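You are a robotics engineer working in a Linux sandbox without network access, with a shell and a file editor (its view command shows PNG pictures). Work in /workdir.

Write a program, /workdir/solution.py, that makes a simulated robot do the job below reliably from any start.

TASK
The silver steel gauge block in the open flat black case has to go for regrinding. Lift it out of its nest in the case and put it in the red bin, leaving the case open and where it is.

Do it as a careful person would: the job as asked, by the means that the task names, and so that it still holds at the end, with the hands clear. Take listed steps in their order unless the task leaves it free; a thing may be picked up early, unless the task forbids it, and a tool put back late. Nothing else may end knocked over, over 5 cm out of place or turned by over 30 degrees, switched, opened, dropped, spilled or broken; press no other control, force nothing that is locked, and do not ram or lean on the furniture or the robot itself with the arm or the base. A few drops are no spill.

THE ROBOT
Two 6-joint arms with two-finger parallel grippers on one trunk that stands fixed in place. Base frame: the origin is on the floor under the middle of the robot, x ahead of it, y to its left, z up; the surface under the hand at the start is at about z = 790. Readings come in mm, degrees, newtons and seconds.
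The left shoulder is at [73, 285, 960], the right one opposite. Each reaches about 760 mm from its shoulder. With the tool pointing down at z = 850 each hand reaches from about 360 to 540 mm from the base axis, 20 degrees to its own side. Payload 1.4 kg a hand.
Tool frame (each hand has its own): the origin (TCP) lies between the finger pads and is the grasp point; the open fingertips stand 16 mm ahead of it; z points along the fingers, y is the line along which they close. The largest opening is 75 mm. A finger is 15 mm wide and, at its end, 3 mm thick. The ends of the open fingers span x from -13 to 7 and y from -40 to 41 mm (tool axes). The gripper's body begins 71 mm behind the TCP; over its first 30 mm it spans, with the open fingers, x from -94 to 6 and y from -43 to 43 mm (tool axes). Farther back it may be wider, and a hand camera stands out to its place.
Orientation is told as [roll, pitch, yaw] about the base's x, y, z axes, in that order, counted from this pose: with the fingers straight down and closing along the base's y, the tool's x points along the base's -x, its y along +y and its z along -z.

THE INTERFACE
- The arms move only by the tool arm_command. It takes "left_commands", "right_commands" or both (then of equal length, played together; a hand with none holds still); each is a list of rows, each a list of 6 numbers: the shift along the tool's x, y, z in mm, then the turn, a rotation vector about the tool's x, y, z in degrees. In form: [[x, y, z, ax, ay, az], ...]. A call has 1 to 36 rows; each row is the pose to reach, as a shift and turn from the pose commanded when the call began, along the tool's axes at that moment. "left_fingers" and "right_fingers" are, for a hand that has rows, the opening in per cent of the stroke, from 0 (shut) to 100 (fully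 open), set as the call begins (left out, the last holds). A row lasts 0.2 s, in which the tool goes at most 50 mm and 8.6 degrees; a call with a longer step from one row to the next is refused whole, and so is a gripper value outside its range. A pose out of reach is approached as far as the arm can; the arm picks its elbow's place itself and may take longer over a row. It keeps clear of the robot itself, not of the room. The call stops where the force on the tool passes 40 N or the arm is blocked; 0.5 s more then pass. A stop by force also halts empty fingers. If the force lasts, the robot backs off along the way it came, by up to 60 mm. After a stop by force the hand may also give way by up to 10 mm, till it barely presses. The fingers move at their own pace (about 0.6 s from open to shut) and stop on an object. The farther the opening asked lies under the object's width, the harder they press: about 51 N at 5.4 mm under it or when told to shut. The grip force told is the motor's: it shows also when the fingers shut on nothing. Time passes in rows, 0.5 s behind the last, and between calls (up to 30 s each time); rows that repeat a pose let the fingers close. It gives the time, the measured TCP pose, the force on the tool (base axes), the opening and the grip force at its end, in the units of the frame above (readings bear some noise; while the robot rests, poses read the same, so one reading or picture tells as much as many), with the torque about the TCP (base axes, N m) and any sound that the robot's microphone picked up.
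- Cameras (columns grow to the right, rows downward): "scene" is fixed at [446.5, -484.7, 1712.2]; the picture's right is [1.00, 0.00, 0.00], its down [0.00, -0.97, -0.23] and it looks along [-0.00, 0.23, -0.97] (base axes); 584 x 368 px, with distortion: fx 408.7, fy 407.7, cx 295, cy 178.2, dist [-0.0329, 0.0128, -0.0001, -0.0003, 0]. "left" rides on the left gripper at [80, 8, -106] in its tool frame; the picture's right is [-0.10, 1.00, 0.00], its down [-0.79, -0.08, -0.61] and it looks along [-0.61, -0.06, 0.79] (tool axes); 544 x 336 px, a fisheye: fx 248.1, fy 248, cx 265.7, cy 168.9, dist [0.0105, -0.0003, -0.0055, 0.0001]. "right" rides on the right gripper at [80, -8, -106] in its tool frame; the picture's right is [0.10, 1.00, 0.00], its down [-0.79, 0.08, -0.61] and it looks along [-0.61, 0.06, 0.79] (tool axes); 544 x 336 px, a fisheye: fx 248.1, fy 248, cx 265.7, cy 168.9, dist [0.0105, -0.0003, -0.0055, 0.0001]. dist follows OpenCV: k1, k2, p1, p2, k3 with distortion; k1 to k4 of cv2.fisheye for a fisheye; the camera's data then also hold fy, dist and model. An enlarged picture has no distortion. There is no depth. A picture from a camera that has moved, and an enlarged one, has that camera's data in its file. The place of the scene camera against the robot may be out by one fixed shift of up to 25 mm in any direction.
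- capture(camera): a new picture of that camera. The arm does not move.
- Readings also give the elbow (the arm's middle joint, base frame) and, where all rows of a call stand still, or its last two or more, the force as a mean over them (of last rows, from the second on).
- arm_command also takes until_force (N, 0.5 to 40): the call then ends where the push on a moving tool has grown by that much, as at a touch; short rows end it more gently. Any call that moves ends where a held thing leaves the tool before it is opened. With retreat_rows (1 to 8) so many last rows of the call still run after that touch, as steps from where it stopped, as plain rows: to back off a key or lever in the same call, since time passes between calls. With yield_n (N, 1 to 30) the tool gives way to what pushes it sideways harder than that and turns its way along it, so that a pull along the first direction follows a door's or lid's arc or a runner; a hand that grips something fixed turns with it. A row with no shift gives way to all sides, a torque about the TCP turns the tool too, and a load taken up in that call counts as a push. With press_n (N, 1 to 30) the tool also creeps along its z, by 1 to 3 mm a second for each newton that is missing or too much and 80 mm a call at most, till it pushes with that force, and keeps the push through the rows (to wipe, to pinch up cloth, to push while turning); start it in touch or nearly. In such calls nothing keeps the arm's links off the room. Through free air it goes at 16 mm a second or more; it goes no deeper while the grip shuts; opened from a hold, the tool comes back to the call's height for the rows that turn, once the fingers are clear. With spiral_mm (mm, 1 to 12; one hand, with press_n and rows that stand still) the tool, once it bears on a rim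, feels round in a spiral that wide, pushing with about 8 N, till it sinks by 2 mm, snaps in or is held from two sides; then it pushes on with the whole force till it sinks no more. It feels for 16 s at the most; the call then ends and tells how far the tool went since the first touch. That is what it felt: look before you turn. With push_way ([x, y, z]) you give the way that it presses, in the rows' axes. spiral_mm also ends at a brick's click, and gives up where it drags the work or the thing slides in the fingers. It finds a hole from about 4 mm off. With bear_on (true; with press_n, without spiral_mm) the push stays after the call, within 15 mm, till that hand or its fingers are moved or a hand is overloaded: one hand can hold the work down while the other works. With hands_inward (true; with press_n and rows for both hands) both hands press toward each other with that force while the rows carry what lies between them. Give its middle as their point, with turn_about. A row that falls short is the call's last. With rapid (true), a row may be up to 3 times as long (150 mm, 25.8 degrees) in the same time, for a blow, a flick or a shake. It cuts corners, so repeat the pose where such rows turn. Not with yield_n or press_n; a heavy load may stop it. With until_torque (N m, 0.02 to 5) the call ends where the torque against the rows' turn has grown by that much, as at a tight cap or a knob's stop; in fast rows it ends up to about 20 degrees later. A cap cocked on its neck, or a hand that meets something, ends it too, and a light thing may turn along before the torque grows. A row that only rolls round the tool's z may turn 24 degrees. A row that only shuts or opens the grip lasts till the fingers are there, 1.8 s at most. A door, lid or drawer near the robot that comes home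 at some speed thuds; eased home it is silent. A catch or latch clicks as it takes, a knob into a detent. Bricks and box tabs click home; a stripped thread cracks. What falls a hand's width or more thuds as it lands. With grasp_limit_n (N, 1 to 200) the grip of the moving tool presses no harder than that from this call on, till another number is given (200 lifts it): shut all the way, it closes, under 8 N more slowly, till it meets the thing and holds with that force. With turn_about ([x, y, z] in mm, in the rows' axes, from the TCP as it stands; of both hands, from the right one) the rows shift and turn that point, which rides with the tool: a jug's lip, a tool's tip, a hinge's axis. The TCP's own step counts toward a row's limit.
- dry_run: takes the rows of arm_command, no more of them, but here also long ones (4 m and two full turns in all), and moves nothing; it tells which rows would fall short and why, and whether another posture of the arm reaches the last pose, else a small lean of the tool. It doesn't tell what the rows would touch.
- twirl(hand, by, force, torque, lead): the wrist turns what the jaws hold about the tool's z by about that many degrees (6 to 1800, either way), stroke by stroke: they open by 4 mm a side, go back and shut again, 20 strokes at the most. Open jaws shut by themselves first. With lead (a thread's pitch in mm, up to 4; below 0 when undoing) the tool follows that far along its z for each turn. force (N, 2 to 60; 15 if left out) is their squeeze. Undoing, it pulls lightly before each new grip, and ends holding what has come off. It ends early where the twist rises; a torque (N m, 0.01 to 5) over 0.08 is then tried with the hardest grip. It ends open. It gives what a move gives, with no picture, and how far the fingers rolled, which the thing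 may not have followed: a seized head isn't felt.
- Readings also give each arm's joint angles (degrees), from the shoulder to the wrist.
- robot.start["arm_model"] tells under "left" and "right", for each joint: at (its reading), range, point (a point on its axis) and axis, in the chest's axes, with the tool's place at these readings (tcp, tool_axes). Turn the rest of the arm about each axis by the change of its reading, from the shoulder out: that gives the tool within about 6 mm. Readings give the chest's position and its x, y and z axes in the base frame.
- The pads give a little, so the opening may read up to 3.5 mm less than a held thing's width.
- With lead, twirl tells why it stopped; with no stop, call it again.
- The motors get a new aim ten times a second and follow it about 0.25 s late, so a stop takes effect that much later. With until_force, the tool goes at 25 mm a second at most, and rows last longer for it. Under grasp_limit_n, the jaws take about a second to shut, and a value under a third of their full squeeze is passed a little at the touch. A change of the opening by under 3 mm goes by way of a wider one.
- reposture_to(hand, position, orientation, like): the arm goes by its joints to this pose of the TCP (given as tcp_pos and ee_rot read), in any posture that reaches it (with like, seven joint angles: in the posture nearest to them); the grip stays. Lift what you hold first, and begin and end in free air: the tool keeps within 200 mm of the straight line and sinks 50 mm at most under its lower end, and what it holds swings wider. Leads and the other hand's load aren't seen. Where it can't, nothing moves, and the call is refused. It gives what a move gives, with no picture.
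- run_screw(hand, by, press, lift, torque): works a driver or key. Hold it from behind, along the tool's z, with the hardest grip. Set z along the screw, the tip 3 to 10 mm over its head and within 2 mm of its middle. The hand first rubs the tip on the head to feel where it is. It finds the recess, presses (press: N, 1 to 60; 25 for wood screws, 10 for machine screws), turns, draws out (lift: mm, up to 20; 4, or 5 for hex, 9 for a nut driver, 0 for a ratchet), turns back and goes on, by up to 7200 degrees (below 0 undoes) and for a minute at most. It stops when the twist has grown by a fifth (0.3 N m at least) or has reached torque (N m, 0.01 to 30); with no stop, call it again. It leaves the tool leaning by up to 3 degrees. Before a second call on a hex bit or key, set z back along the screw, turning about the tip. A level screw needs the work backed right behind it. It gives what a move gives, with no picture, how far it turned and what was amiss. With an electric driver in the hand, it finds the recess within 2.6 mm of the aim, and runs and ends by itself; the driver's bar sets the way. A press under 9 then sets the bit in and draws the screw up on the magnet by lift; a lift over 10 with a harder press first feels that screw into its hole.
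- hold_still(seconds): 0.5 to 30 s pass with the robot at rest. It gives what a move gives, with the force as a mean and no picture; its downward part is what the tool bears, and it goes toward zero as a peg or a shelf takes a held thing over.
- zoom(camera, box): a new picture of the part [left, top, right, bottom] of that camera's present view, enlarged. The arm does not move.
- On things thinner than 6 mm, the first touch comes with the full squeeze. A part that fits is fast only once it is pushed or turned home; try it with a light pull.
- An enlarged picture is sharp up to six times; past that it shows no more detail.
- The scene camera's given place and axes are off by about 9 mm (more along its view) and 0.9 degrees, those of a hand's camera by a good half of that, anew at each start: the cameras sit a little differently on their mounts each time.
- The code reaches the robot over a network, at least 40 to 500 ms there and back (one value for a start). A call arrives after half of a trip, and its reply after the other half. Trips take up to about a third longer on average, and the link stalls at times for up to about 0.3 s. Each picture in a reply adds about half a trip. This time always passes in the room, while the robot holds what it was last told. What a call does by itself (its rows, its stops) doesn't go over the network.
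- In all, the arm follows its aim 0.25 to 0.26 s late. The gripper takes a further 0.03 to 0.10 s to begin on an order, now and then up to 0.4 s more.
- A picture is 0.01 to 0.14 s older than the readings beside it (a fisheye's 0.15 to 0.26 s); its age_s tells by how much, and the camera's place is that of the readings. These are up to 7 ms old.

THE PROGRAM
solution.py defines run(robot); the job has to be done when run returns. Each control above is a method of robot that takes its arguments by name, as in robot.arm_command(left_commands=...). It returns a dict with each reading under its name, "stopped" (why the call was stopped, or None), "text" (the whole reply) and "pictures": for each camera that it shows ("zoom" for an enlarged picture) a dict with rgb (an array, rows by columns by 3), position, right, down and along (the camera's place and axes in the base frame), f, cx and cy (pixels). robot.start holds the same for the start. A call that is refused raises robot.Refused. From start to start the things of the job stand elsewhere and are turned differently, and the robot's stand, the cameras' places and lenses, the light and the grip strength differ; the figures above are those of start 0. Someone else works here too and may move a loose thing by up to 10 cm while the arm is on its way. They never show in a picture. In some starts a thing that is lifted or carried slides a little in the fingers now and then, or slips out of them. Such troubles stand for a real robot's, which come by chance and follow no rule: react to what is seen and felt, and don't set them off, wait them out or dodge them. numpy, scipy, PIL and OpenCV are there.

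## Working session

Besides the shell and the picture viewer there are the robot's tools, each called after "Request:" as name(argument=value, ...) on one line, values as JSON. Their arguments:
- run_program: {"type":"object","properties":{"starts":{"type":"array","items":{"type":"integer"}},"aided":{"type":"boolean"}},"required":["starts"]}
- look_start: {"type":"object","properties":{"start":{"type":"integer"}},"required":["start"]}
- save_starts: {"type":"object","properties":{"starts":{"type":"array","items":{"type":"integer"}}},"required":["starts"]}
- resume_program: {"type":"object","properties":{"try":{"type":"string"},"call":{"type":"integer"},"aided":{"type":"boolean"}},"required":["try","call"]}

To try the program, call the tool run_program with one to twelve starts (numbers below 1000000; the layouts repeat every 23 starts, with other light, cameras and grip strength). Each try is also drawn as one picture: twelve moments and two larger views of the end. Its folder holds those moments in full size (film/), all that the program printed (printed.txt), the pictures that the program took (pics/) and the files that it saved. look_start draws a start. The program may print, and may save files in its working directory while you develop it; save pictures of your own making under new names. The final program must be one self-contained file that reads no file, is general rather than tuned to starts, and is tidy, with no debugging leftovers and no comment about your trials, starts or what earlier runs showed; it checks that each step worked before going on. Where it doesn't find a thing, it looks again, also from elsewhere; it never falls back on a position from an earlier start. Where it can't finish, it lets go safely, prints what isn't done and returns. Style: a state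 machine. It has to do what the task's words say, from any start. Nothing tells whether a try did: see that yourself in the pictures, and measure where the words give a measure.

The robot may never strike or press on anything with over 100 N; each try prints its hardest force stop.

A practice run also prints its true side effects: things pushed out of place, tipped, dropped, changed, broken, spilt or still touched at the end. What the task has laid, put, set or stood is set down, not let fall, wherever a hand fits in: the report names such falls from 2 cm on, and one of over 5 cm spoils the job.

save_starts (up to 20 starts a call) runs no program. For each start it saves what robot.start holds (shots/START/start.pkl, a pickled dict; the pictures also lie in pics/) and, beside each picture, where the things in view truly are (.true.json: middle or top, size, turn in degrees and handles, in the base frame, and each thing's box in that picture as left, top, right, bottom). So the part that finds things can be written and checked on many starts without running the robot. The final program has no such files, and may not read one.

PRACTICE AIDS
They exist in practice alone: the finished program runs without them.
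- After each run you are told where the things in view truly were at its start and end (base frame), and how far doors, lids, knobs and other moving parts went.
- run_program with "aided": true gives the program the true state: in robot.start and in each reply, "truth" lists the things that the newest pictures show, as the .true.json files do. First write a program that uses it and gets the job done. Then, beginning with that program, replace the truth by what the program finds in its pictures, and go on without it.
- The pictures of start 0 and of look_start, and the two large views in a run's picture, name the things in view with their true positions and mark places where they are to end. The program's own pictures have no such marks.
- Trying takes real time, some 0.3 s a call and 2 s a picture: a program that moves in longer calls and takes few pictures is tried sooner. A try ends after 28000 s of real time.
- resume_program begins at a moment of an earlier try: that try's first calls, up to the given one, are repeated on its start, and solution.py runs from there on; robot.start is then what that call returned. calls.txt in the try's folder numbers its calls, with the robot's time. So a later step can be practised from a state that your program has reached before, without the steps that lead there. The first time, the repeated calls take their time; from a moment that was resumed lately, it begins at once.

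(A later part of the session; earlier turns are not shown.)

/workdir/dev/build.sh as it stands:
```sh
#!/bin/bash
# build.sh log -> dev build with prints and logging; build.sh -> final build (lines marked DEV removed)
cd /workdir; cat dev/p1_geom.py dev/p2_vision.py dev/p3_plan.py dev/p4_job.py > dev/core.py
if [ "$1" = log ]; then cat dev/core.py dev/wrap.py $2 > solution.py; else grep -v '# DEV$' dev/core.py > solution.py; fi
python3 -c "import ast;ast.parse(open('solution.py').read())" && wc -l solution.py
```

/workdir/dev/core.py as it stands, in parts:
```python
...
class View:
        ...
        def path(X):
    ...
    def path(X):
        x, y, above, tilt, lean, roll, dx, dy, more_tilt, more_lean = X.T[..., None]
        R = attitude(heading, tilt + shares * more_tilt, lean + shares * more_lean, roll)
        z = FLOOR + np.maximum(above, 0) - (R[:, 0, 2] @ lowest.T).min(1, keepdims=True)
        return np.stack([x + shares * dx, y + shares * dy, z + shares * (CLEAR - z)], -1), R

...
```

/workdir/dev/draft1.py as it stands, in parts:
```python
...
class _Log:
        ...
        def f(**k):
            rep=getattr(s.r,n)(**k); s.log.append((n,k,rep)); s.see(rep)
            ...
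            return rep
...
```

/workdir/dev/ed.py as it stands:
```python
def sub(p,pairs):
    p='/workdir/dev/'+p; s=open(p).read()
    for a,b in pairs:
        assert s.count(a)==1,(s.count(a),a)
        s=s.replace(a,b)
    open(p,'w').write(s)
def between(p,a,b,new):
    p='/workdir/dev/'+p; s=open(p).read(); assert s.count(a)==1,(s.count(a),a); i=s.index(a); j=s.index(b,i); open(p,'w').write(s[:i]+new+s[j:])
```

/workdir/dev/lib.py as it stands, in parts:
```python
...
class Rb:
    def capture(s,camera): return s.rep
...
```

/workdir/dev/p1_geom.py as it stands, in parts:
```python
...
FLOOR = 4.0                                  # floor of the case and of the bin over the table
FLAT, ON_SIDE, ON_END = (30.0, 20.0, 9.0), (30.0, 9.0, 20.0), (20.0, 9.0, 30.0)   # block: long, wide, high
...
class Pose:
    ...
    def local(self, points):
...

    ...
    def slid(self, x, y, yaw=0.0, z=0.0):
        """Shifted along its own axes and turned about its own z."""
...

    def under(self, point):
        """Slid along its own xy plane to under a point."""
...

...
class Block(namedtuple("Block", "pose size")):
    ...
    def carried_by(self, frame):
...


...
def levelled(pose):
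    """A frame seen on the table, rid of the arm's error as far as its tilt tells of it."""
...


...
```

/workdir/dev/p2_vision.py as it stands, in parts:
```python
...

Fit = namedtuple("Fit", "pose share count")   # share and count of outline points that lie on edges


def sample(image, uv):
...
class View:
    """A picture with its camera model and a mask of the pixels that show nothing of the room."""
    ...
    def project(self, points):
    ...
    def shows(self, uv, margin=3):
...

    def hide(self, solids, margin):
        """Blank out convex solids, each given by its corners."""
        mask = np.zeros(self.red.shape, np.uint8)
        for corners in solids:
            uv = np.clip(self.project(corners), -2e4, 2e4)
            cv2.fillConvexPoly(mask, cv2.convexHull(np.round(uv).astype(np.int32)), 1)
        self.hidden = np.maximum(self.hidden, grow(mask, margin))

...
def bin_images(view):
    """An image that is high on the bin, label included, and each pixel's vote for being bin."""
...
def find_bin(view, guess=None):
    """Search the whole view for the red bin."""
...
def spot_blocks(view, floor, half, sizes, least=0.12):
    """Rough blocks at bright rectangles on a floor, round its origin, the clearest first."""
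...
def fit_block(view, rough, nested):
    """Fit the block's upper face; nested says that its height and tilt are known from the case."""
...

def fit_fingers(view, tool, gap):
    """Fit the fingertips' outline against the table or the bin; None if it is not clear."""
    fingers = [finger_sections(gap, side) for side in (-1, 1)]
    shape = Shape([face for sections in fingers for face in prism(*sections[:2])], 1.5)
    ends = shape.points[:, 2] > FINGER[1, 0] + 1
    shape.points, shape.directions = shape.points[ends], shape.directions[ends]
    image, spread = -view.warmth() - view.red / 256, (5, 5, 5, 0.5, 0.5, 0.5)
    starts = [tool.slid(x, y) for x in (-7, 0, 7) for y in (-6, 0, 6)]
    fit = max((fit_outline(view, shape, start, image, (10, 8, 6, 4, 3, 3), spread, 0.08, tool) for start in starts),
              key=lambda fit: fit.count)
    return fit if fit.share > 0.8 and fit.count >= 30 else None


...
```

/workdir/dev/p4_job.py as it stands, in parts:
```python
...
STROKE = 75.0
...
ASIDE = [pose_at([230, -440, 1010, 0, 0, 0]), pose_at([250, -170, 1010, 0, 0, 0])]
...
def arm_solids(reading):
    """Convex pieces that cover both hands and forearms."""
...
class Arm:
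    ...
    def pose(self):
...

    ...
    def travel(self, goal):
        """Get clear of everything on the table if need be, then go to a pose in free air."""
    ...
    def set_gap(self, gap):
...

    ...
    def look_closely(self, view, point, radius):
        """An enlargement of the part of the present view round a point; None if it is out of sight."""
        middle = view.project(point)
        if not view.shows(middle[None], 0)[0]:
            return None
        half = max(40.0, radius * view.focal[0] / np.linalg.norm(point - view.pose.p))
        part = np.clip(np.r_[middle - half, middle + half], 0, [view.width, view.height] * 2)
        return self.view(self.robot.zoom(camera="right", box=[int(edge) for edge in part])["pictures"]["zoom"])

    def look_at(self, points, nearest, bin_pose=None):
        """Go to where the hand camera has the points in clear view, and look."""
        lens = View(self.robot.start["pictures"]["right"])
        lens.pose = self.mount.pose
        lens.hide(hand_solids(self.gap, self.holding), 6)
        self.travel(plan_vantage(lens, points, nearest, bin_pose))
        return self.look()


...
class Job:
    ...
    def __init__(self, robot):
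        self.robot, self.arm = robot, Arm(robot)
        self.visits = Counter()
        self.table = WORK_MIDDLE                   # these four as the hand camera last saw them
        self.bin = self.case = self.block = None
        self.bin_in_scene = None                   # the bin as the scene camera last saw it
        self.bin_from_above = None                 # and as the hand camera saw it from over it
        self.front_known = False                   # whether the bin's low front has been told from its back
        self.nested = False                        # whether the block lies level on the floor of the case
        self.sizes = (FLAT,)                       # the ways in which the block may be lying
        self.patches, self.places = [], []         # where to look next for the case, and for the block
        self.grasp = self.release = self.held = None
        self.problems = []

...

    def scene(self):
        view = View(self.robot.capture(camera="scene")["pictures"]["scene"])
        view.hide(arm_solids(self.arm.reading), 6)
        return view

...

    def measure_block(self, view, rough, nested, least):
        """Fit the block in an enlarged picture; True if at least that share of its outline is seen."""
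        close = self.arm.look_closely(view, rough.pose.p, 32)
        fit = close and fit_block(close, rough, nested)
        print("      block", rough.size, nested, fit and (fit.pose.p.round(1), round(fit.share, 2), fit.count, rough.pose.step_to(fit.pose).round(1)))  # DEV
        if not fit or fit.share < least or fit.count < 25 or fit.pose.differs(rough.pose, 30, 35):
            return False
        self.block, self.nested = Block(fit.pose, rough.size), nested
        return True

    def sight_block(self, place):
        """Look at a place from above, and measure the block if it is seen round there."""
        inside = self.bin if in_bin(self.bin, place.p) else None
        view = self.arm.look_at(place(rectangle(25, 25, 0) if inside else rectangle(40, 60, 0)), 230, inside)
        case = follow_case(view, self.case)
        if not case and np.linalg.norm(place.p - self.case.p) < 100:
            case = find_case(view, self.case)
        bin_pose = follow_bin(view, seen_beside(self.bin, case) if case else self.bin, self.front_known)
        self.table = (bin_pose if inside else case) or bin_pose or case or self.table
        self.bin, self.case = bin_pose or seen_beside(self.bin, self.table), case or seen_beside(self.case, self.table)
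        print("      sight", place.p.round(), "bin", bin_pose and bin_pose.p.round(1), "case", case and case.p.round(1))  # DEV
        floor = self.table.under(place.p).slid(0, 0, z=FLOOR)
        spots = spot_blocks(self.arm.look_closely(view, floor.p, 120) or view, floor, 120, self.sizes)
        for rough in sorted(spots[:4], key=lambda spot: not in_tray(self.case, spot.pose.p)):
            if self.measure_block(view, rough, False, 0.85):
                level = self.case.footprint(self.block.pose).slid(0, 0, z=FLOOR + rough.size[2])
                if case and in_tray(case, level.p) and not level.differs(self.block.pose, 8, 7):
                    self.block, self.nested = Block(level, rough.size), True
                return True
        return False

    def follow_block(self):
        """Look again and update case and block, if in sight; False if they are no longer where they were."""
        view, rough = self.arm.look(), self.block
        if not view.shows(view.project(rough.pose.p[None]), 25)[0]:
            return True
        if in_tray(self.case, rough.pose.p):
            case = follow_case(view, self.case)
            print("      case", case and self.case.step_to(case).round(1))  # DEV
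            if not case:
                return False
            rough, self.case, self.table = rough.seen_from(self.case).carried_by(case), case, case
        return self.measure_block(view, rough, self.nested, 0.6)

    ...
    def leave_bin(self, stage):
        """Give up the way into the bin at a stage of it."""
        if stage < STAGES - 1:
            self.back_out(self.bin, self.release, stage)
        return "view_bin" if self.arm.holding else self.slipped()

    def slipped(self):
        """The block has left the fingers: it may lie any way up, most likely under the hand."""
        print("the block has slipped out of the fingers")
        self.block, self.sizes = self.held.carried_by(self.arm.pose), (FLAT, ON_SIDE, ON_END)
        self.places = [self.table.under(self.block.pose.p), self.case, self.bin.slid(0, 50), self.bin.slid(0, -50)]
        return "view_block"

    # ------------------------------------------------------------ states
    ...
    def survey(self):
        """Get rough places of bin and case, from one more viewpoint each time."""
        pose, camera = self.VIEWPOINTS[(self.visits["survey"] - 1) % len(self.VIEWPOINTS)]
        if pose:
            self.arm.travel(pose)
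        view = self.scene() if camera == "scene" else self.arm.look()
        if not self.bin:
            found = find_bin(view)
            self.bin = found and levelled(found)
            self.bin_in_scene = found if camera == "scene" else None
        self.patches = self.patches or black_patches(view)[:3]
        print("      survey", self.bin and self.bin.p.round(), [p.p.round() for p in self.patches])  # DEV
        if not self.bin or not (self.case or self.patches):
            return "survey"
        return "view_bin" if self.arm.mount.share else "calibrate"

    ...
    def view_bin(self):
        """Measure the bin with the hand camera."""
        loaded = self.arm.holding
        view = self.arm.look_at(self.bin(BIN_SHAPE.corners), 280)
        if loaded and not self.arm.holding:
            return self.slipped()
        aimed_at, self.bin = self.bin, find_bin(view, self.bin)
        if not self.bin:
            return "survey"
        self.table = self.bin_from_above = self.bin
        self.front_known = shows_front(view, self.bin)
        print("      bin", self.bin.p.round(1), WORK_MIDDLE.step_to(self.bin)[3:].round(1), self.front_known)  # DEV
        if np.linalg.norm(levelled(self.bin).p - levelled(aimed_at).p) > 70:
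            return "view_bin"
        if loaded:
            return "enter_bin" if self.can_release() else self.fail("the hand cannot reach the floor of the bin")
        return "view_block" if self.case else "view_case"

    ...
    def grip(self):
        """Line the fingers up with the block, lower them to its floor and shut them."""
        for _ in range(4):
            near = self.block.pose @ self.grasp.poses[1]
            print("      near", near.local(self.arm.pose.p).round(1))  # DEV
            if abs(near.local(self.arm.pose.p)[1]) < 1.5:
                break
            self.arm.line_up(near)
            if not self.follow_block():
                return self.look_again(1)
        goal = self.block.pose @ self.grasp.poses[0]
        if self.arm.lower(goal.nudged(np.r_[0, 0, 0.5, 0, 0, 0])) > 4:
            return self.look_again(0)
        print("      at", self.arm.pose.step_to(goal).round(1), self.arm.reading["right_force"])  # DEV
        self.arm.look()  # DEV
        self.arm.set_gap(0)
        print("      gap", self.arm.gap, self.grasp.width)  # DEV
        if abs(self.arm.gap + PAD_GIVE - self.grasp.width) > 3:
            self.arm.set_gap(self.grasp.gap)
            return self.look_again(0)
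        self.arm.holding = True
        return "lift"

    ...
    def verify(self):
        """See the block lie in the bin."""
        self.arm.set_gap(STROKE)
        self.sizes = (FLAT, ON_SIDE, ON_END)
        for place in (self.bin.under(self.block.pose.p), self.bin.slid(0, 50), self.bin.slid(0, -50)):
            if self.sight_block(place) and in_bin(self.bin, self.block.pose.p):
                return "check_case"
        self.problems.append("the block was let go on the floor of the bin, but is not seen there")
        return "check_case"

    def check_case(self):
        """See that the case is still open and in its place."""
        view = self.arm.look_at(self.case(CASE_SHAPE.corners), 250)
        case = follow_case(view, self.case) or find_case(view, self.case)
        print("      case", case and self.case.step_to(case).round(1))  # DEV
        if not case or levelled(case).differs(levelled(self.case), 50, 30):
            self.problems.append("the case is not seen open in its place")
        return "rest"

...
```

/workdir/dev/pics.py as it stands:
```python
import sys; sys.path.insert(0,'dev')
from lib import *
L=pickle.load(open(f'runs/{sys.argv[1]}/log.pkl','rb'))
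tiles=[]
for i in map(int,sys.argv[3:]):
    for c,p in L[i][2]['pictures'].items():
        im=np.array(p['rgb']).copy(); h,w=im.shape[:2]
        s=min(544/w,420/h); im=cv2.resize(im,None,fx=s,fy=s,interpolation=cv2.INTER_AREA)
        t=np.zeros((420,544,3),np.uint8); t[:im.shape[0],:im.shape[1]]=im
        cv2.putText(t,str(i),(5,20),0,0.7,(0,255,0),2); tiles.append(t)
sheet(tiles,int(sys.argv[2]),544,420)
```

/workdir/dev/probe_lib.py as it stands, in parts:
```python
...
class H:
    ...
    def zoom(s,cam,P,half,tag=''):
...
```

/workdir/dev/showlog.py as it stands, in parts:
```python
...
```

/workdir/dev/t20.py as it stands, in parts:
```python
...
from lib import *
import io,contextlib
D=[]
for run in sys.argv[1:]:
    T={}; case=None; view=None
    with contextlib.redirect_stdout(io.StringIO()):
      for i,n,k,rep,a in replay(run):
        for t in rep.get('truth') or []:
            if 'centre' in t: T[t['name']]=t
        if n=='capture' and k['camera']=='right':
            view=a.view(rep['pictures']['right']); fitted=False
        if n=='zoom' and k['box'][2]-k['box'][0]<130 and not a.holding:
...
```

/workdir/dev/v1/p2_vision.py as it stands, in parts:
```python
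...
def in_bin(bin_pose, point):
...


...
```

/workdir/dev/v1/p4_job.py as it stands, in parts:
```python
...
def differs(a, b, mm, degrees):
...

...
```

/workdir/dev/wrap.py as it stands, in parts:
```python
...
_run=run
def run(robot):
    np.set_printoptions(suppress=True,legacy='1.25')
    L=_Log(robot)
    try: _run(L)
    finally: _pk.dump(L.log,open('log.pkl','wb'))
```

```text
      at [-1.2  1.1 -2.2 -0.   0.   0.1] [-2.6, 0.1, -0.3]
      TRUTH gauge block ([459.0, -410.0, 798.0], 146.0, 0)
  94.5 s  verify
      sight [ 458. -406.  786.] bin [ 446.1 -412.   787.8] case [540.5 -70.1 783.7]
      block (30.0, 20.0, 9.0) False (array([ 451.7, -403.5,  799.1]), 1.0, 82, array([ 0.5, -0.2, -1.5, -0.4, -0.2,  6.5]))
 102.6 s  check_case
      case [  5.8 -15.9  -2.5  -1.   -0.3   0.4]
 108.5 s  rest
 112.5 s  report
done: the gauge block lies in the red bin, and the case is open in its place

start 34: the program ran to its end; ended at 94 s after 70 calls; force stops 0; side effects: none; picture: runs/020_start34/film.png
truly, at the start (base frame, mm): gauge block middle [600.0, -118.0, 798.0], turned -90.0 degrees; rework bin top [507.0, -313.0, 794.0], turned 132.0 degrees; rework bin middle [507.0, -313.0, 852.0], turned 132.0 degrees; gauge case middle [600.0, -80.0, 796.0], turned -90.0 degrees; gauge case lid middle [662.0, -80.0, 846.0], turned to 110.0 degrees (shut 0.0, open 110.0)
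truly, at the end (base frame, mm): gauge block middle [496.0, -330.0, 798.0], turned -51.0 degrees; rework bin top [507.0, -313.0, 794.0], turned 132.0 degrees; rework bin middle [507.0, -313.0, 852.0], turned 132.0 degrees
truly, parts that move: gauge case lid turns from 0 (shut) to 110 (open) degrees: 110 at the start, 110 to 110 on the way, 110 at the end; bit case lid turns from 0 (shut) to 110 (open) degrees: -0 at the start, -0 to -0 on the way, -0 at the end
.8,  0. , -0. , -0. ]))
      scene bin [ 0.1  0.1  0.1  0.  -0.  -0. ]
      case [-1.1  0.6 -1.  -0.   0.1 -0. ]
      block (30.0, 20.0, 9.0) True (array([ 602.7, -115.8,  805.2]), 1.0, 82, array([-0.5, -0.1,  0.5,  0. , -0.2,  0.2]))
      case [-0.8  0.5  0.3  0.1 -0.5 -0.2]
      block (30.0, 20.0, 9.0) True (array([ 601.4, -115.5,  805.4]), 1.0, 82, array([-0.3, -0.2, -0.1, -0. , -0.1,  0.1]))
  36.1 s  grip
      near [-6.2  3.1 -5.8]
      case [-0.6  0.8  0.3 -0.2 -0.  -0.1]
      block (30.0, 20.0, 9.0) True (array([ 600.9, -114.7,  805.5]), 1.0, 82, array([ 0.1, -0.1, -0.3,  0. , -0. ,  0.3]))
      near [-6.  -1.5 -4.2]
      case [-0.5  1.3 -0.   0.  -0.1  0.1]
      block (30.0, 20.0, 9.0) True (array([ 600.4, -113.4,  805.5]), 1.0, 82, array([ 0.1,  0. , -0. ,  0. ,  0. ,  0. ]))
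      near [-5.2 -1.7 -3.2]
      case [-0.2  0.8  0.  -0.  -0.  -0. ]
      block (30.0, 20.0, 9.0) True (array([ 600.4, -112.7,  805.4]), 1.0, 82, array([ 0.2, -0.1, -0.1,  0. ,  0. ,  0. ]))
      near [-4.3 -1.3 -2.5]
      TRUTH gauge block ([601.0, -118.0, 798.0], -90.0, 0)
      TRUTH gauge case ([601.0, -80.0, 796.0], -90.0, 0)
      TRUTH gauge block ([601.0, -117.0, 798.0], -90.0, 0)
      at [-2.9 -0.7 -3.7 -0.1  0.6  0.1] [1.4, -0.3, 1.0]
      gap 18.7 20.0
  54.3 s  lift
      TRUTH gauge block ([600.0, -117.0, 817.0], -90.0, 1)
      risen [ 2.3 -0.  -1.3 -0.1 -0.1 -0.1]
  58.5 s  enter_bin
      bin [ 1.6 -1.3 -0.9 -0.1 -0.2  0.3] off [ 6.8  2.5 11.1 -0.3 -1.5 -0.1]
      bin [-4.6 -1.6 -1.1 -0.1  0.6 -0.3] off [-0.1  1.5  3.8 -0.2 -0.6 -0.1]
      bin [-1.4  1.  -0.9  0.1  0.2 -0.1] off [-0.7  1.   4.2 -0.1 -0.7  0.1]
  67.6 s  set_down
      TRUTH gauge block ([494.0, -331.0, 808.0], -49.0, 42)
      at [-1.1 -0.6 -1.6  0.2 -0.1 -0.2] [-2.8, -0.4, -0.1]
      TRUTH gauge block ([496.0, -330.0, 798.0], -51.0, 0)
  78.1 s  verify
      sight [ 499. -327.  788.] bin [ 508.  -315.2  790.5] case [597.5 -77.  787.4]
      block (20.0, 9.0, 30.0) False (array([ 497.8, -326. ,  825.4]), 0.67, 31, array([-2.5, -1. ,  0.9,  1.3, -1.3, -2.6]))
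      block (30.0, 9.0, 20.0) False (array([ 502.3, -325.9,  815.4]), 0.52, 33, array([-2.5, -0.7,  0.8,  1.5, -1.4, -2.4]))
      block (30.0, 20.0, 9.0) False (array([ 499.6, -331.6,  801.7]), 1.0, 82, array([-1.6, -0. , -1.9,  0.4,  0.3,  3.6]))
  83.3 s  check_case
      case [ 9.1  5.8  4.6  1.1 -1.4  0.8]
  89.4 s  rest
  93.6 s  report
done: the gauge block lies in the red bin, and the case is open in its place

start 35: the program ran to its end; ended at 71 s after 54 calls; force stops 0; side effects: none; picture: runs/020_start35/film.png
truly, at the start (base frame, mm): gauge block middle [550.0, -118.0, 798.0], turned -90.0 degrees; rework bin top [567.0, -323.0, 794.0], turned 136.0 degrees; rework bin middle [567.0, -323.0, 852.0], turned 136.0 degrees; gauge case middle [550.0, -80.0, 796.0], turned -90.0 degrees; gauge case lid middle [612.0, -80.0, 846.0], turned to 110.0 degrees (shut 0.0, open 110.0); bit case middle [647.0, -79.0, 813.0], turned -86.0 degrees; bit case lid middle [651.0, -79.0, 805.0], turned to -0.0 degrees (shut 0.0, open 110.0)
truly, at the end (base frame, mm): gauge block middle [610.0, -274.0, 798.0], turned -45.0 degrees; rework bin top [567.0, -323.0, 794.0], turned 136.0 degrees; rework bin middle [567.0, -323.0, 852.0], turned 136.0 degrees; gauge case middle [550.0, -80.0, 796.0], turned -90.0 degrees; gauge case lid middle [612.0, -80.0, 846.0], turned to 110.0 degrees (shut 0.0, open 110.0)
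truly, parts that move: gauge case lid turns from 0 (shut) to 110 (open) degrees: 110 at the start, 110 to 110 on the way, 110 at the end; bit case lid turns from 0 (shut) to 110 (open) degrees: -0 at the start, -0 to -0 on the way, -0 at the end
.6] [ 13.1   2.2 136.5] True
   7.3 s  view_case
      case (array([528.6, -94.3, 770.7]), array([-1.9,  8. ,  0.4]))
  11.2 s  view_block
      sight [529. -94. 771.] bin [ 551.4 -342.2  773.3] case [530.9 -94.8 772.2]
      block (30.0, 20.0, 9.0) False (array([ 531.9, -131.7,  787.5]), 1.0, 82, array([-0.1,  0.2,  1.4,  0. , -1.7, -0.2]))
  13.1 s  plan
      grasp 10 7.0 34 [ 529. -131.  795.   21.   -9.   18.]
      release 7 17.3 [ 568. -266.  779.   15.   22.  -37.]
  13.1 s  approach
      scene bin [-0.1  0.   0.2 -0.   0.2  0.1]
      case [ 8.4  1.6  0.3  0.5 -0.3  0.4]
      block (30.0, 20.0, 9.0) True (array([ 540.5, -130.3,  786.8]), 0.95, 78, array([ 0.3, -0.1,  0.6,  0. , -0. , -0.1]))
      scene bin [ 0.3 -0.2  0.2 -0.1 -0.2  0.1]
      case [ 4.   0.3  0.5  0.  -0.2 -0.1]
      block (30.0, 20.0, 9.0) True (array([ 544.4, -130.2,  787.7]), 1.0, 82, array([-0. , -0.1,  0.3, -0. , -0.2,  0.2]))
      case [ 4.9  0.8 -0.3 -0.1 -0.3 -0.2]
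      block (30.0, 20.0, 9.0) True (array([ 548.7, -129.5,  787.5]), 1.0, 82, array([-0.3, -0.2, -0. ,  0. , -0.1,  0.3]))
  28.1 s  grip
      near [-0.5  0.9 -7.8]
      at [-1.7 -0.3 -1.4 -0.   0.3  0. ] [-1.4, -0.5, -0.3]
      TRUTH gauge block ([550.0, -118.0, 799.0], -90.0, 0)
      gap 18.9 20.0
  34.7 s  lift
      TRUTH gauge block ([553.0, -117.0, 822.0], -90.0, 0)
      risen [ 1.2  1.4  1.9  0.1 -0.4 -0. ]
  38.5 s  enter_bin
      bin [ 34.8 -11.7  17.1  -0.4  -4.   -0.7] off [ 4.6  2.3 17.2 -0.2 -1.4 -0.3]
      bin [ 4.5 -1.7  1.8 -0.1  0.7  0.6] off [-1.9  1.5  4.7 -0.3  0.3 -0.2]
      bin [ 3.2 -2.1 -0.6 -0.2  0.3 -0.1] off [-1.   1.4  4.7 -0.3 -0.2 -0. ]
  46.4 s  set_down
      TRUTH gauge block ([610.0, -275.0, 799.0], -45.0, 2)
      TRUTH gauge block ([610.0, -274.0, 799.0], -45.0, 2)
      at [-3.7 -0.7 -4.4 -0.4  1.4 -0.1] [2.8, -0.2, 1.6]
      TRUTH gauge block ([610.0, -274.0, 798.0], -45.0, 0)
      CALL 45 None ["right hand out of reach, approached as far as the arm can: row 6 (row 6: the arm can't take that pose from this posture; short by 6.0 mm and 0.0 degrees)"] [632.0, -282.3, 920.2] 30.8
  55.6 s  verify
      sight [ 614. -278.  777.] bin [ 556.5 -328.   780.8] case None
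      block (30.0, 20.0, 9.0) False (array([ 598.7, -278.2,  790.1]), 1.0, 82, array([-1.4, -0.7,  1.7,  0.8,  0.1,  4.9]))
  61.0 s  check_case
      case [-18.9  -9.1 -12.   -2.4   1.3   0.1]
  67.0 s  rest
  70.7 s  report
done: the gauge block lies in the red bin, and the case is open in its place
```

```bash
cd /workdir && python3 - <<'EOF'
s=open('dev/wrap.py').read()
s=s.replace("""    try: _run(L)
    finally: _pk.dump(L.log,open('log.pkl','wb'))""","""    import io,contextlib
    out=io.StringIO()
    try:
        with contextlib.redirect_stdout(out): _run(L)
    finally:
        _pk.dump(L.log,open('log.pkl','wb')); open('log.txt','w').write(out.getvalue())
        lines=out.getvalue().splitlines()
        print(' '.join(l.split()[-1] for l in lines if l[6:10]==' s  ')[:700])
        print('\\n'.join(l for l in lines if l[:1].isalpha())[:500])""")
open('dev/wrap.py','w').write(s)
EOF
python3 dev/pics.py 020_start32 4 63 67 68 73 74 77 78; cp /tmp/a.png /tmp/b.png; python3 dev/showlog.py runs/020_start26 44 56 | cut -c1-150;  python3 dev/showlog.py runs/020_start28 48 53 | cut -c1-150
```

```text
44 arm_command {'right_commands': 4, 'right_fingers': 41.333333333333336} 64.7 [592.1, -383.0, 809.9] [0.9, -31.4, -62.4] F [-0.8, -0.5, -0.8] gap 30.
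45 arm_command {'right_commands': 9} 67.4 [606.6, -387.6, 966.0] [13.4, -34.4, -67.9] F [3.0, -0.3, 0.1] gap 30.8 0.1 [([593.0, -388.0, 798.0], -152.0
46 arm_command {'right_commands': 4, 'right_fingers': 100.0} 69.2 [606.3, -387.5, 967.7] [13.6, -34.5, -68.0] F [7.9, -0.6, 2.8] gap 75.0 0.0 [([593.0
47 arm_command {'right_commands': 31} 72.9 [632.6, -373.4, 979.4] [-16.7, -35.2, -4.4] F [0.6, 0.3, 0.5] gap 75.0 0.1 [([593.0, -388.0, 798.0], -152.0
48 capture {'camera': 'right'} None None None F None gap None None [([593.0, -388.0, 798.0], -152.0, 0)] 
49 zoom {'camera': 'right', 'box': [230, 21, 310, 101]} None None None F None gap None None [([593.0, -388.0, 798.0], -152.0, 0)] 
50 zoom {'camera': 'right', 'box': [230, 15, 310, 95]} None None None F None gap None None [([593.0, -388.0, 798.0], -152.0, 0)] 
51 zoom {'camera': 'right', 'box': [233, 6, 313, 86]} None None None F None gap None None [([593.0, -388.0, 798.0], -152.0, 0)] 
52 zoom {'camera': 'right', 'box': [227, 29, 307, 109]} None None None F None gap None None [([593.0, -388.0, 798.0], -152.0, 0)] 
53 arm_command {'right_commands': 9} 79.2 [575.3, -340.0, 985.1] [-40.9, -18.1, 12.7] F [2.5, 0.6, -0.4] gap 75.0 0.1 [([593.0, -388.0, 798.0], -152.0
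54 capture {'camera': 'right'} None None None F None gap None None [([593.0, -388.0, 798.0], -152.0, 0)] 
55 zoom {'camera': 'right', 'box': [341, 0, 544, 168]} None None None F None gap None None [([593.0, -388.0, 798.0], -152.0, 0)] 
56 zoom {'camera': 'right', 'box': [302, 2, 382, 82]} None None None F None gap None None [([593.0, -388.0, 798.0], -152.0, 0)] 
48 arm_command {'right_commands': 9} 55.4 [715.5, -379.1, 965.3] [43.7, -45.5, -88.7] F [7.5, 0.7, -0.3] gap 30.8 0.3 [([724.0, -363.0, 798.0], -148.0
49 arm_command {'right_commands': 4, 'right_fingers': 100.0} 58.0 [715.1, -378.0, 964.0] [43.4, -45.4, -88.3] F [1.5, 1.0, 1.0] gap 74.8 0.1 [([724.0,
50 arm_command {'right_commands': 35} 61.4 [710.8, -363.9, 986.5] [-11.6, -54.6, -12.6] F [-3.4, -1.1, 0.3] gap 74.8 0.1 [([724.0, -363.0, 798.0], -14
51 capture {'camera': 'right'} None None None F None gap None None [([724.0, -363.0, 798.0], -148.0, 0)] 
52 zoom {'camera': 'right', 'box': [219, 0, 299, 55]} None None None F None gap None None [([724.0, -363.0, 798.0], -148.0, 0)] 
53 zoom {'camera': 'right', 'box': [221, 0, 301, 71]} None None None F None gap None None [([724.0, -363.0, 798.0], -148.0, 0)] 
```

View /tmp/b.png

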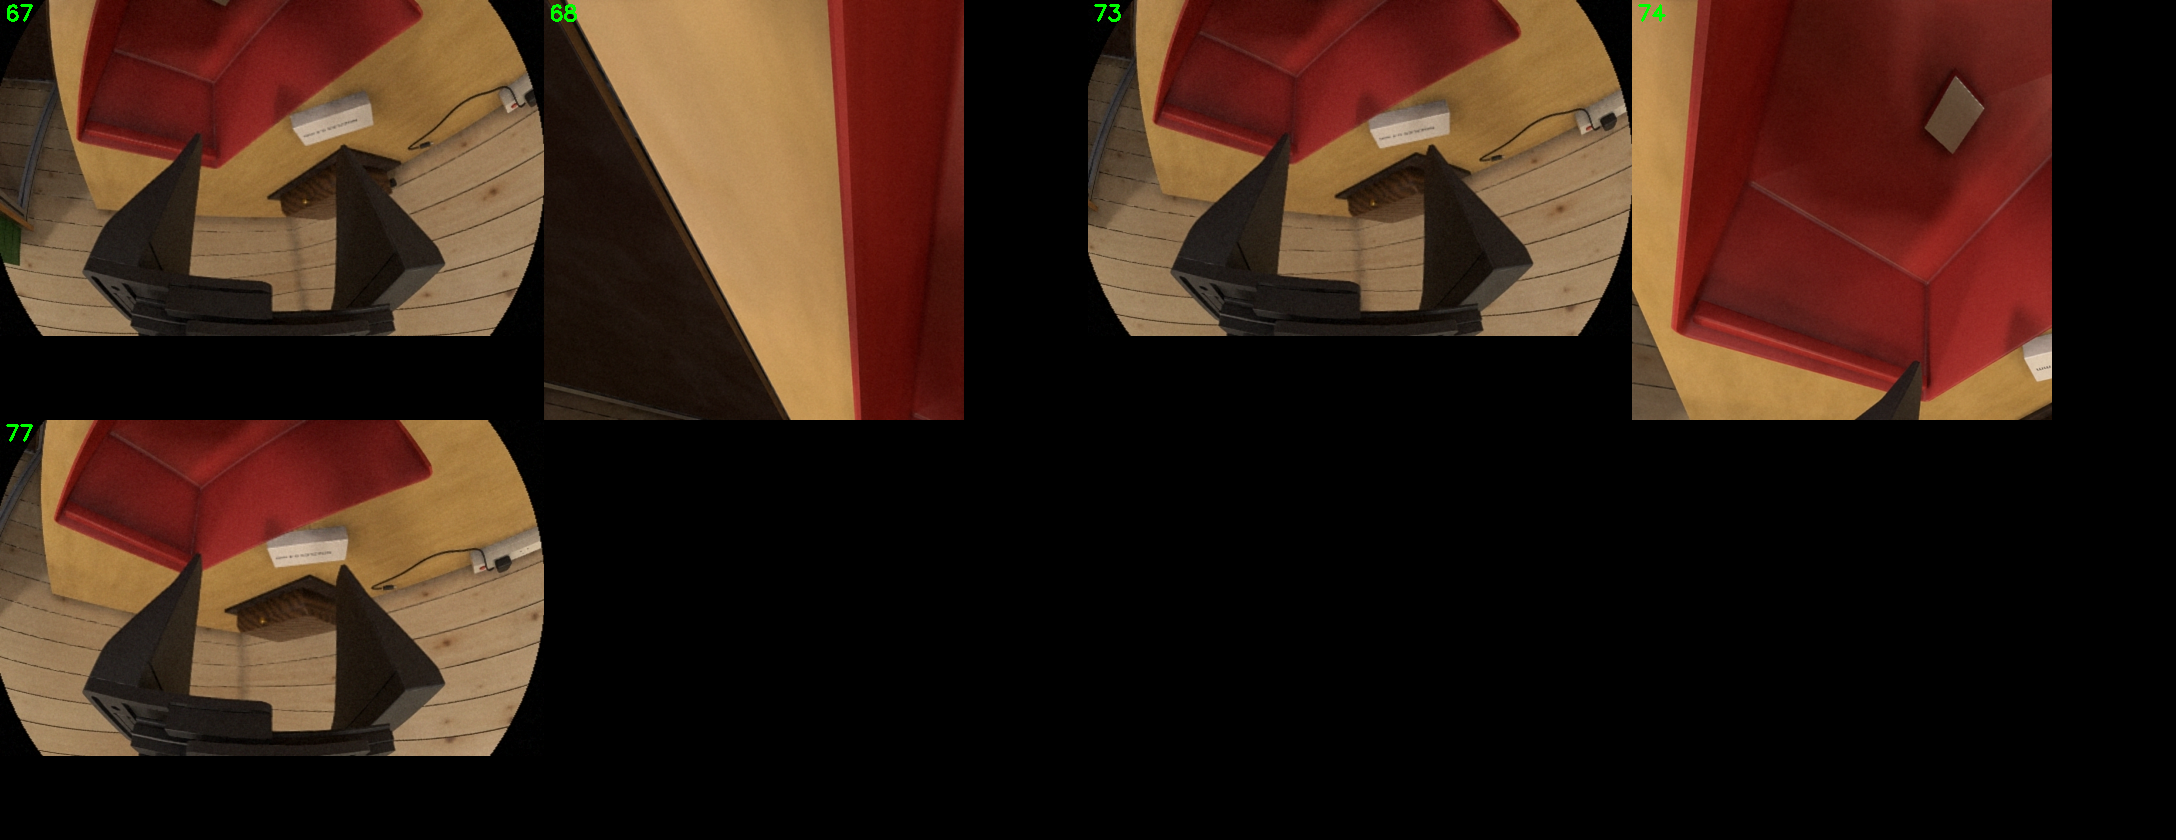

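```bash
cd /workdir/dev && python3 - <<'EOF'
from ed import *
sub('p2_vision.py',[('''    def hide(self, solids, margin):''','''    def part_round(self, point, radius):
        """The part of the picture round a point, as left, top, right, bottom; None if it is out of sight."""
        middle = self.project(point)
        half = max(40.0, radius * self.focal[0] / np.linalg.norm(point - self.pose.p))
        part = np.clip(np.r_[middle - half, middle + half], 0, [self.width, self.height] * 2)
        return [int(edge) for edge in part] if self.shows(middle[None], 0)[0] else None

    def hide(self, solids, margin):''')])
between('p4_job.py','''        middle = view.project(point)
        if not view.shows''','''    def look_at(''','''        part = view.part_round(point, radius)
        return part and self.view(self.robot.zoom(camera="right", box=part)["pictures"]["zoom"])

''')
between('p4_job.py','''    def scene(self):''','''    def measure_block(''','''    def scene(self, part=None):
        """A scene picture or an enlarged part of it, the arms blanked out."""
        if part:
            view = View(self.robot.zoom(camera="scene", box=part)["pictures"]["zoom"])
        else:
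            view = View(self.robot.capture(camera="scene")["pictures"]["scene"])
        view.hide(arm_solids(self.arm.reading), 6)
        return view

    def bin_has_moved(self):
        """Whether red and bare table have changed places since the scene camera last showed them."""
        before, now = self.red_in_scene, bin_images(self.scene())[1]
        moved = (before * now < -0.5).sum() > 300
        print("      scene change", (before * now < -0.5).sum())  # DEV
        self.red_in_scene = now if moved else np.where(abs(now) > 0.5, now, before)
        return moved

    def scene_shows_block_in_bin(self):
        view = self.scene()
        bin_pose = find_bin(view)
        part = bin_pose and view.part_round(bin_pose.p, 130)
        if not part:
            return False
        close = self.scene(part)
        spots = spot_blocks(close, bin_pose.slid(0, 0, z=FLOOR), 120, self.sizes)
        fits = [fit_block(close, spot, False) for spot in spots[:4]]
        print("      scene blocks", [(s.size, bin_pose.local(f.pose.p).round(), round(f.share, 2), f.count) for s, f in zip(spots, fits)])  # DEV
        return any(is_block(fit, CLEARLY) and in_bin(bin_pose, fit.pose.p) for fit in fits)

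''')
sub('p4_job.py',[('''        self.bin_in_scene = None                   # the bin as the scene camera last saw it
        self.bin_from_above = None                 # and as the hand camera saw it from over it
''','''        self.bin_from_above = None                 # the bin as the hand camera saw it from over it
        self.red_in_scene = 0.0                    # each scene pixel's last vote for being bin
'''),
('''        if not fit or fit.share < least or fit.count < 25 or fit.pose.differs(rough.pose, 30, 35):''',
 '''        if not fit or not is_block(fit, least) or fit.pose.differs(rough.pose, 30, 35):'''),
('self.measure_block(view, rough, False, 0.85)','self.measure_block(view, rough, False, CLEARLY)'),
('self.measure_block(view, rough, self.nested, 0.6)','self.measure_block(view, rough, self.nested, STILL_THERE)'),
('''            self.bin_in_scene = found if camera == "scene" else None
''',''),
('''        self.table = self.bin_from_above = self.bin
''','''        self.table = self.bin_from_above = self.bin
        self.bin_has_moved()
'''),
('''        return "view_bin" if self.arm.holding else self.slipped()''','''        return "view_bin" if self.arm.holding else self.slipped()'''),
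('''        """The block has left the fingers: it may lie any way up, most likely under the hand."""
        print("the block has slipped out of the fingers")
        self.block, self.sizes = self.held.carried_by(self.arm.pose), (FLAT, ON_SIDE, ON_END)
        self.places = [self.table.under(self.block.pose.p), self.case, self.bin.slid(0, 50), self.bin.slid(0, -50)]
        return "view_block"
''','''        """The block has left the fingers, most likely under the hand."""
        print("the block has slipped out of the fingers")
        self.block = self.held.carried_by(self.arm.pose)
        return "verify"
'''),
('0.5, 0, 0, 0])) > 4:','0.5, 0, 0, 0])) > 5:'),
])
between('p4_job.py','''        """See the block lie in the bin."""''','''    def check_case(''','''        """See the block lie in the bin, any way up; else look for it where it left the hand."""
        self.sizes = (FLAT, ON_SIDE, ON_END)
        self.arm.travel(ASIDE[0])
        self.arm.set_gap(STROKE)
        if self.scene_shows_block_in_bin():
            return "check_case"
        self.places = [self.table.under(self.block.pose.p), self.case, self.bin.slid(0, 50), self.bin.slid(0, -50)]
        return "view_block"

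''')
sub('p2_vision.py',[('''def fit_fingers(''','''def is_block(fit, least):
    return fit.share >= least and fit.count >= 25


def fit_fingers('''),
('''outline points that lie on edges
''','''outline points that lie on edges
CLEARLY, STILL_THERE = 0.9, 0.6               # the share that tells a block when first seen, and when followed
''')])
EOF
cd .. && dev/build.sh log && cat > dev/t23.py <<'EOF'
import sys; sys.path.insert(0,'dev')
from lib import *
for run in sorted(glob.glob('runs/020*')+glob.glob('runs/019*')):
    L=pickle.load(open(run+'/log.pkl','rb')); before=0.0; rd=L[0][2]; out=[]
    for n,k,rep in L:
        if n=='arm_command': rd=rep
        if n=='capture' and k['camera']=='scene':
            v=View(rep['pictures']['scene']); v.hide(arm_solids(rd),6); now=bin_images(v)[1]
            out.append(int((before*now<-0.5).sum())); before=np.where(abs(now)>0.5,now,before)
    sh=np.roll(before,7,1)
    print(run,out,'15mm shift:',int((before*sh<-.5).sum()))
EOF
python3 dev/t23.py
```

```text
1300 solution.py
runs/019_start12 [0, 0, 0, 0, 0, 0] 15mm shift: 1303
runs/019_start13 [0, 0, 0, 0] 15mm shift: 1279
runs/019_start14 [0, 0, 0, 0] 15mm shift: 849
runs/019_start15 [0, 0, 0, 0] 15mm shift: 1337
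runs/019_start16 [0, 16, 16, 0] 15mm shift: 832
runs/019_start17 [0, 0, 0, 0, 0, 0, 0, 0] 15mm shift: 915
runs/020_start24 [0, 0, 0, 1] 15mm shift: 1450
runs/020_start25 [0, 0, 0, 0, 0, 0, 0, 0, 0, 0, 0, 0] 15mm shift: 1436
runs/020_start26 [0, 0, 0, 0] 15mm shift: 1930
runs/020_start27 [0, 0, 8, 0] 15mm shift: 1786
runs/020_start28 [0, 0, 0, 0] 15mm shift: 1433
runs/020_start29 [0, 0, 0, 0] 15mm shift: 1129
runs/020_start30 [0, 0, 0, 0] 15mm shift: 1719
runs/020_start31 [0, 0, 0, 0] 15mm shift: 1301
runs/020_start32 [0, 0, 0, 0, 0, 0] 15mm shift: 1117
runs/020_start33 [0, 0, 0, 0, 0, 0] 15mm shift: 1430
runs/020_start34 [0, 0, 0, 0] 15mm shift: 1666
runs/020_start35 [0, 0, 0, 0] 15mm shift: 1017
```

```bash
cd /workdir/dev && python3 - <<'EOF'
from ed import *
sub('p4_job.py',[('''        self.bin_has_moved()
        self.front_known''','''        self.front_known'''),
('''        if not self.bin:
            found = find_bin(view)
            self.bin = found and levelled(found)
''','''        if camera == "scene":
            self.red_in_scene = bin_images(view)[1]
        if not self.bin:
            found = find_bin(view)
            self.bin = found and levelled(found)
''')])
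EOF
cd .. && dev/build.sh log
```

```text
1301 solution.py
```

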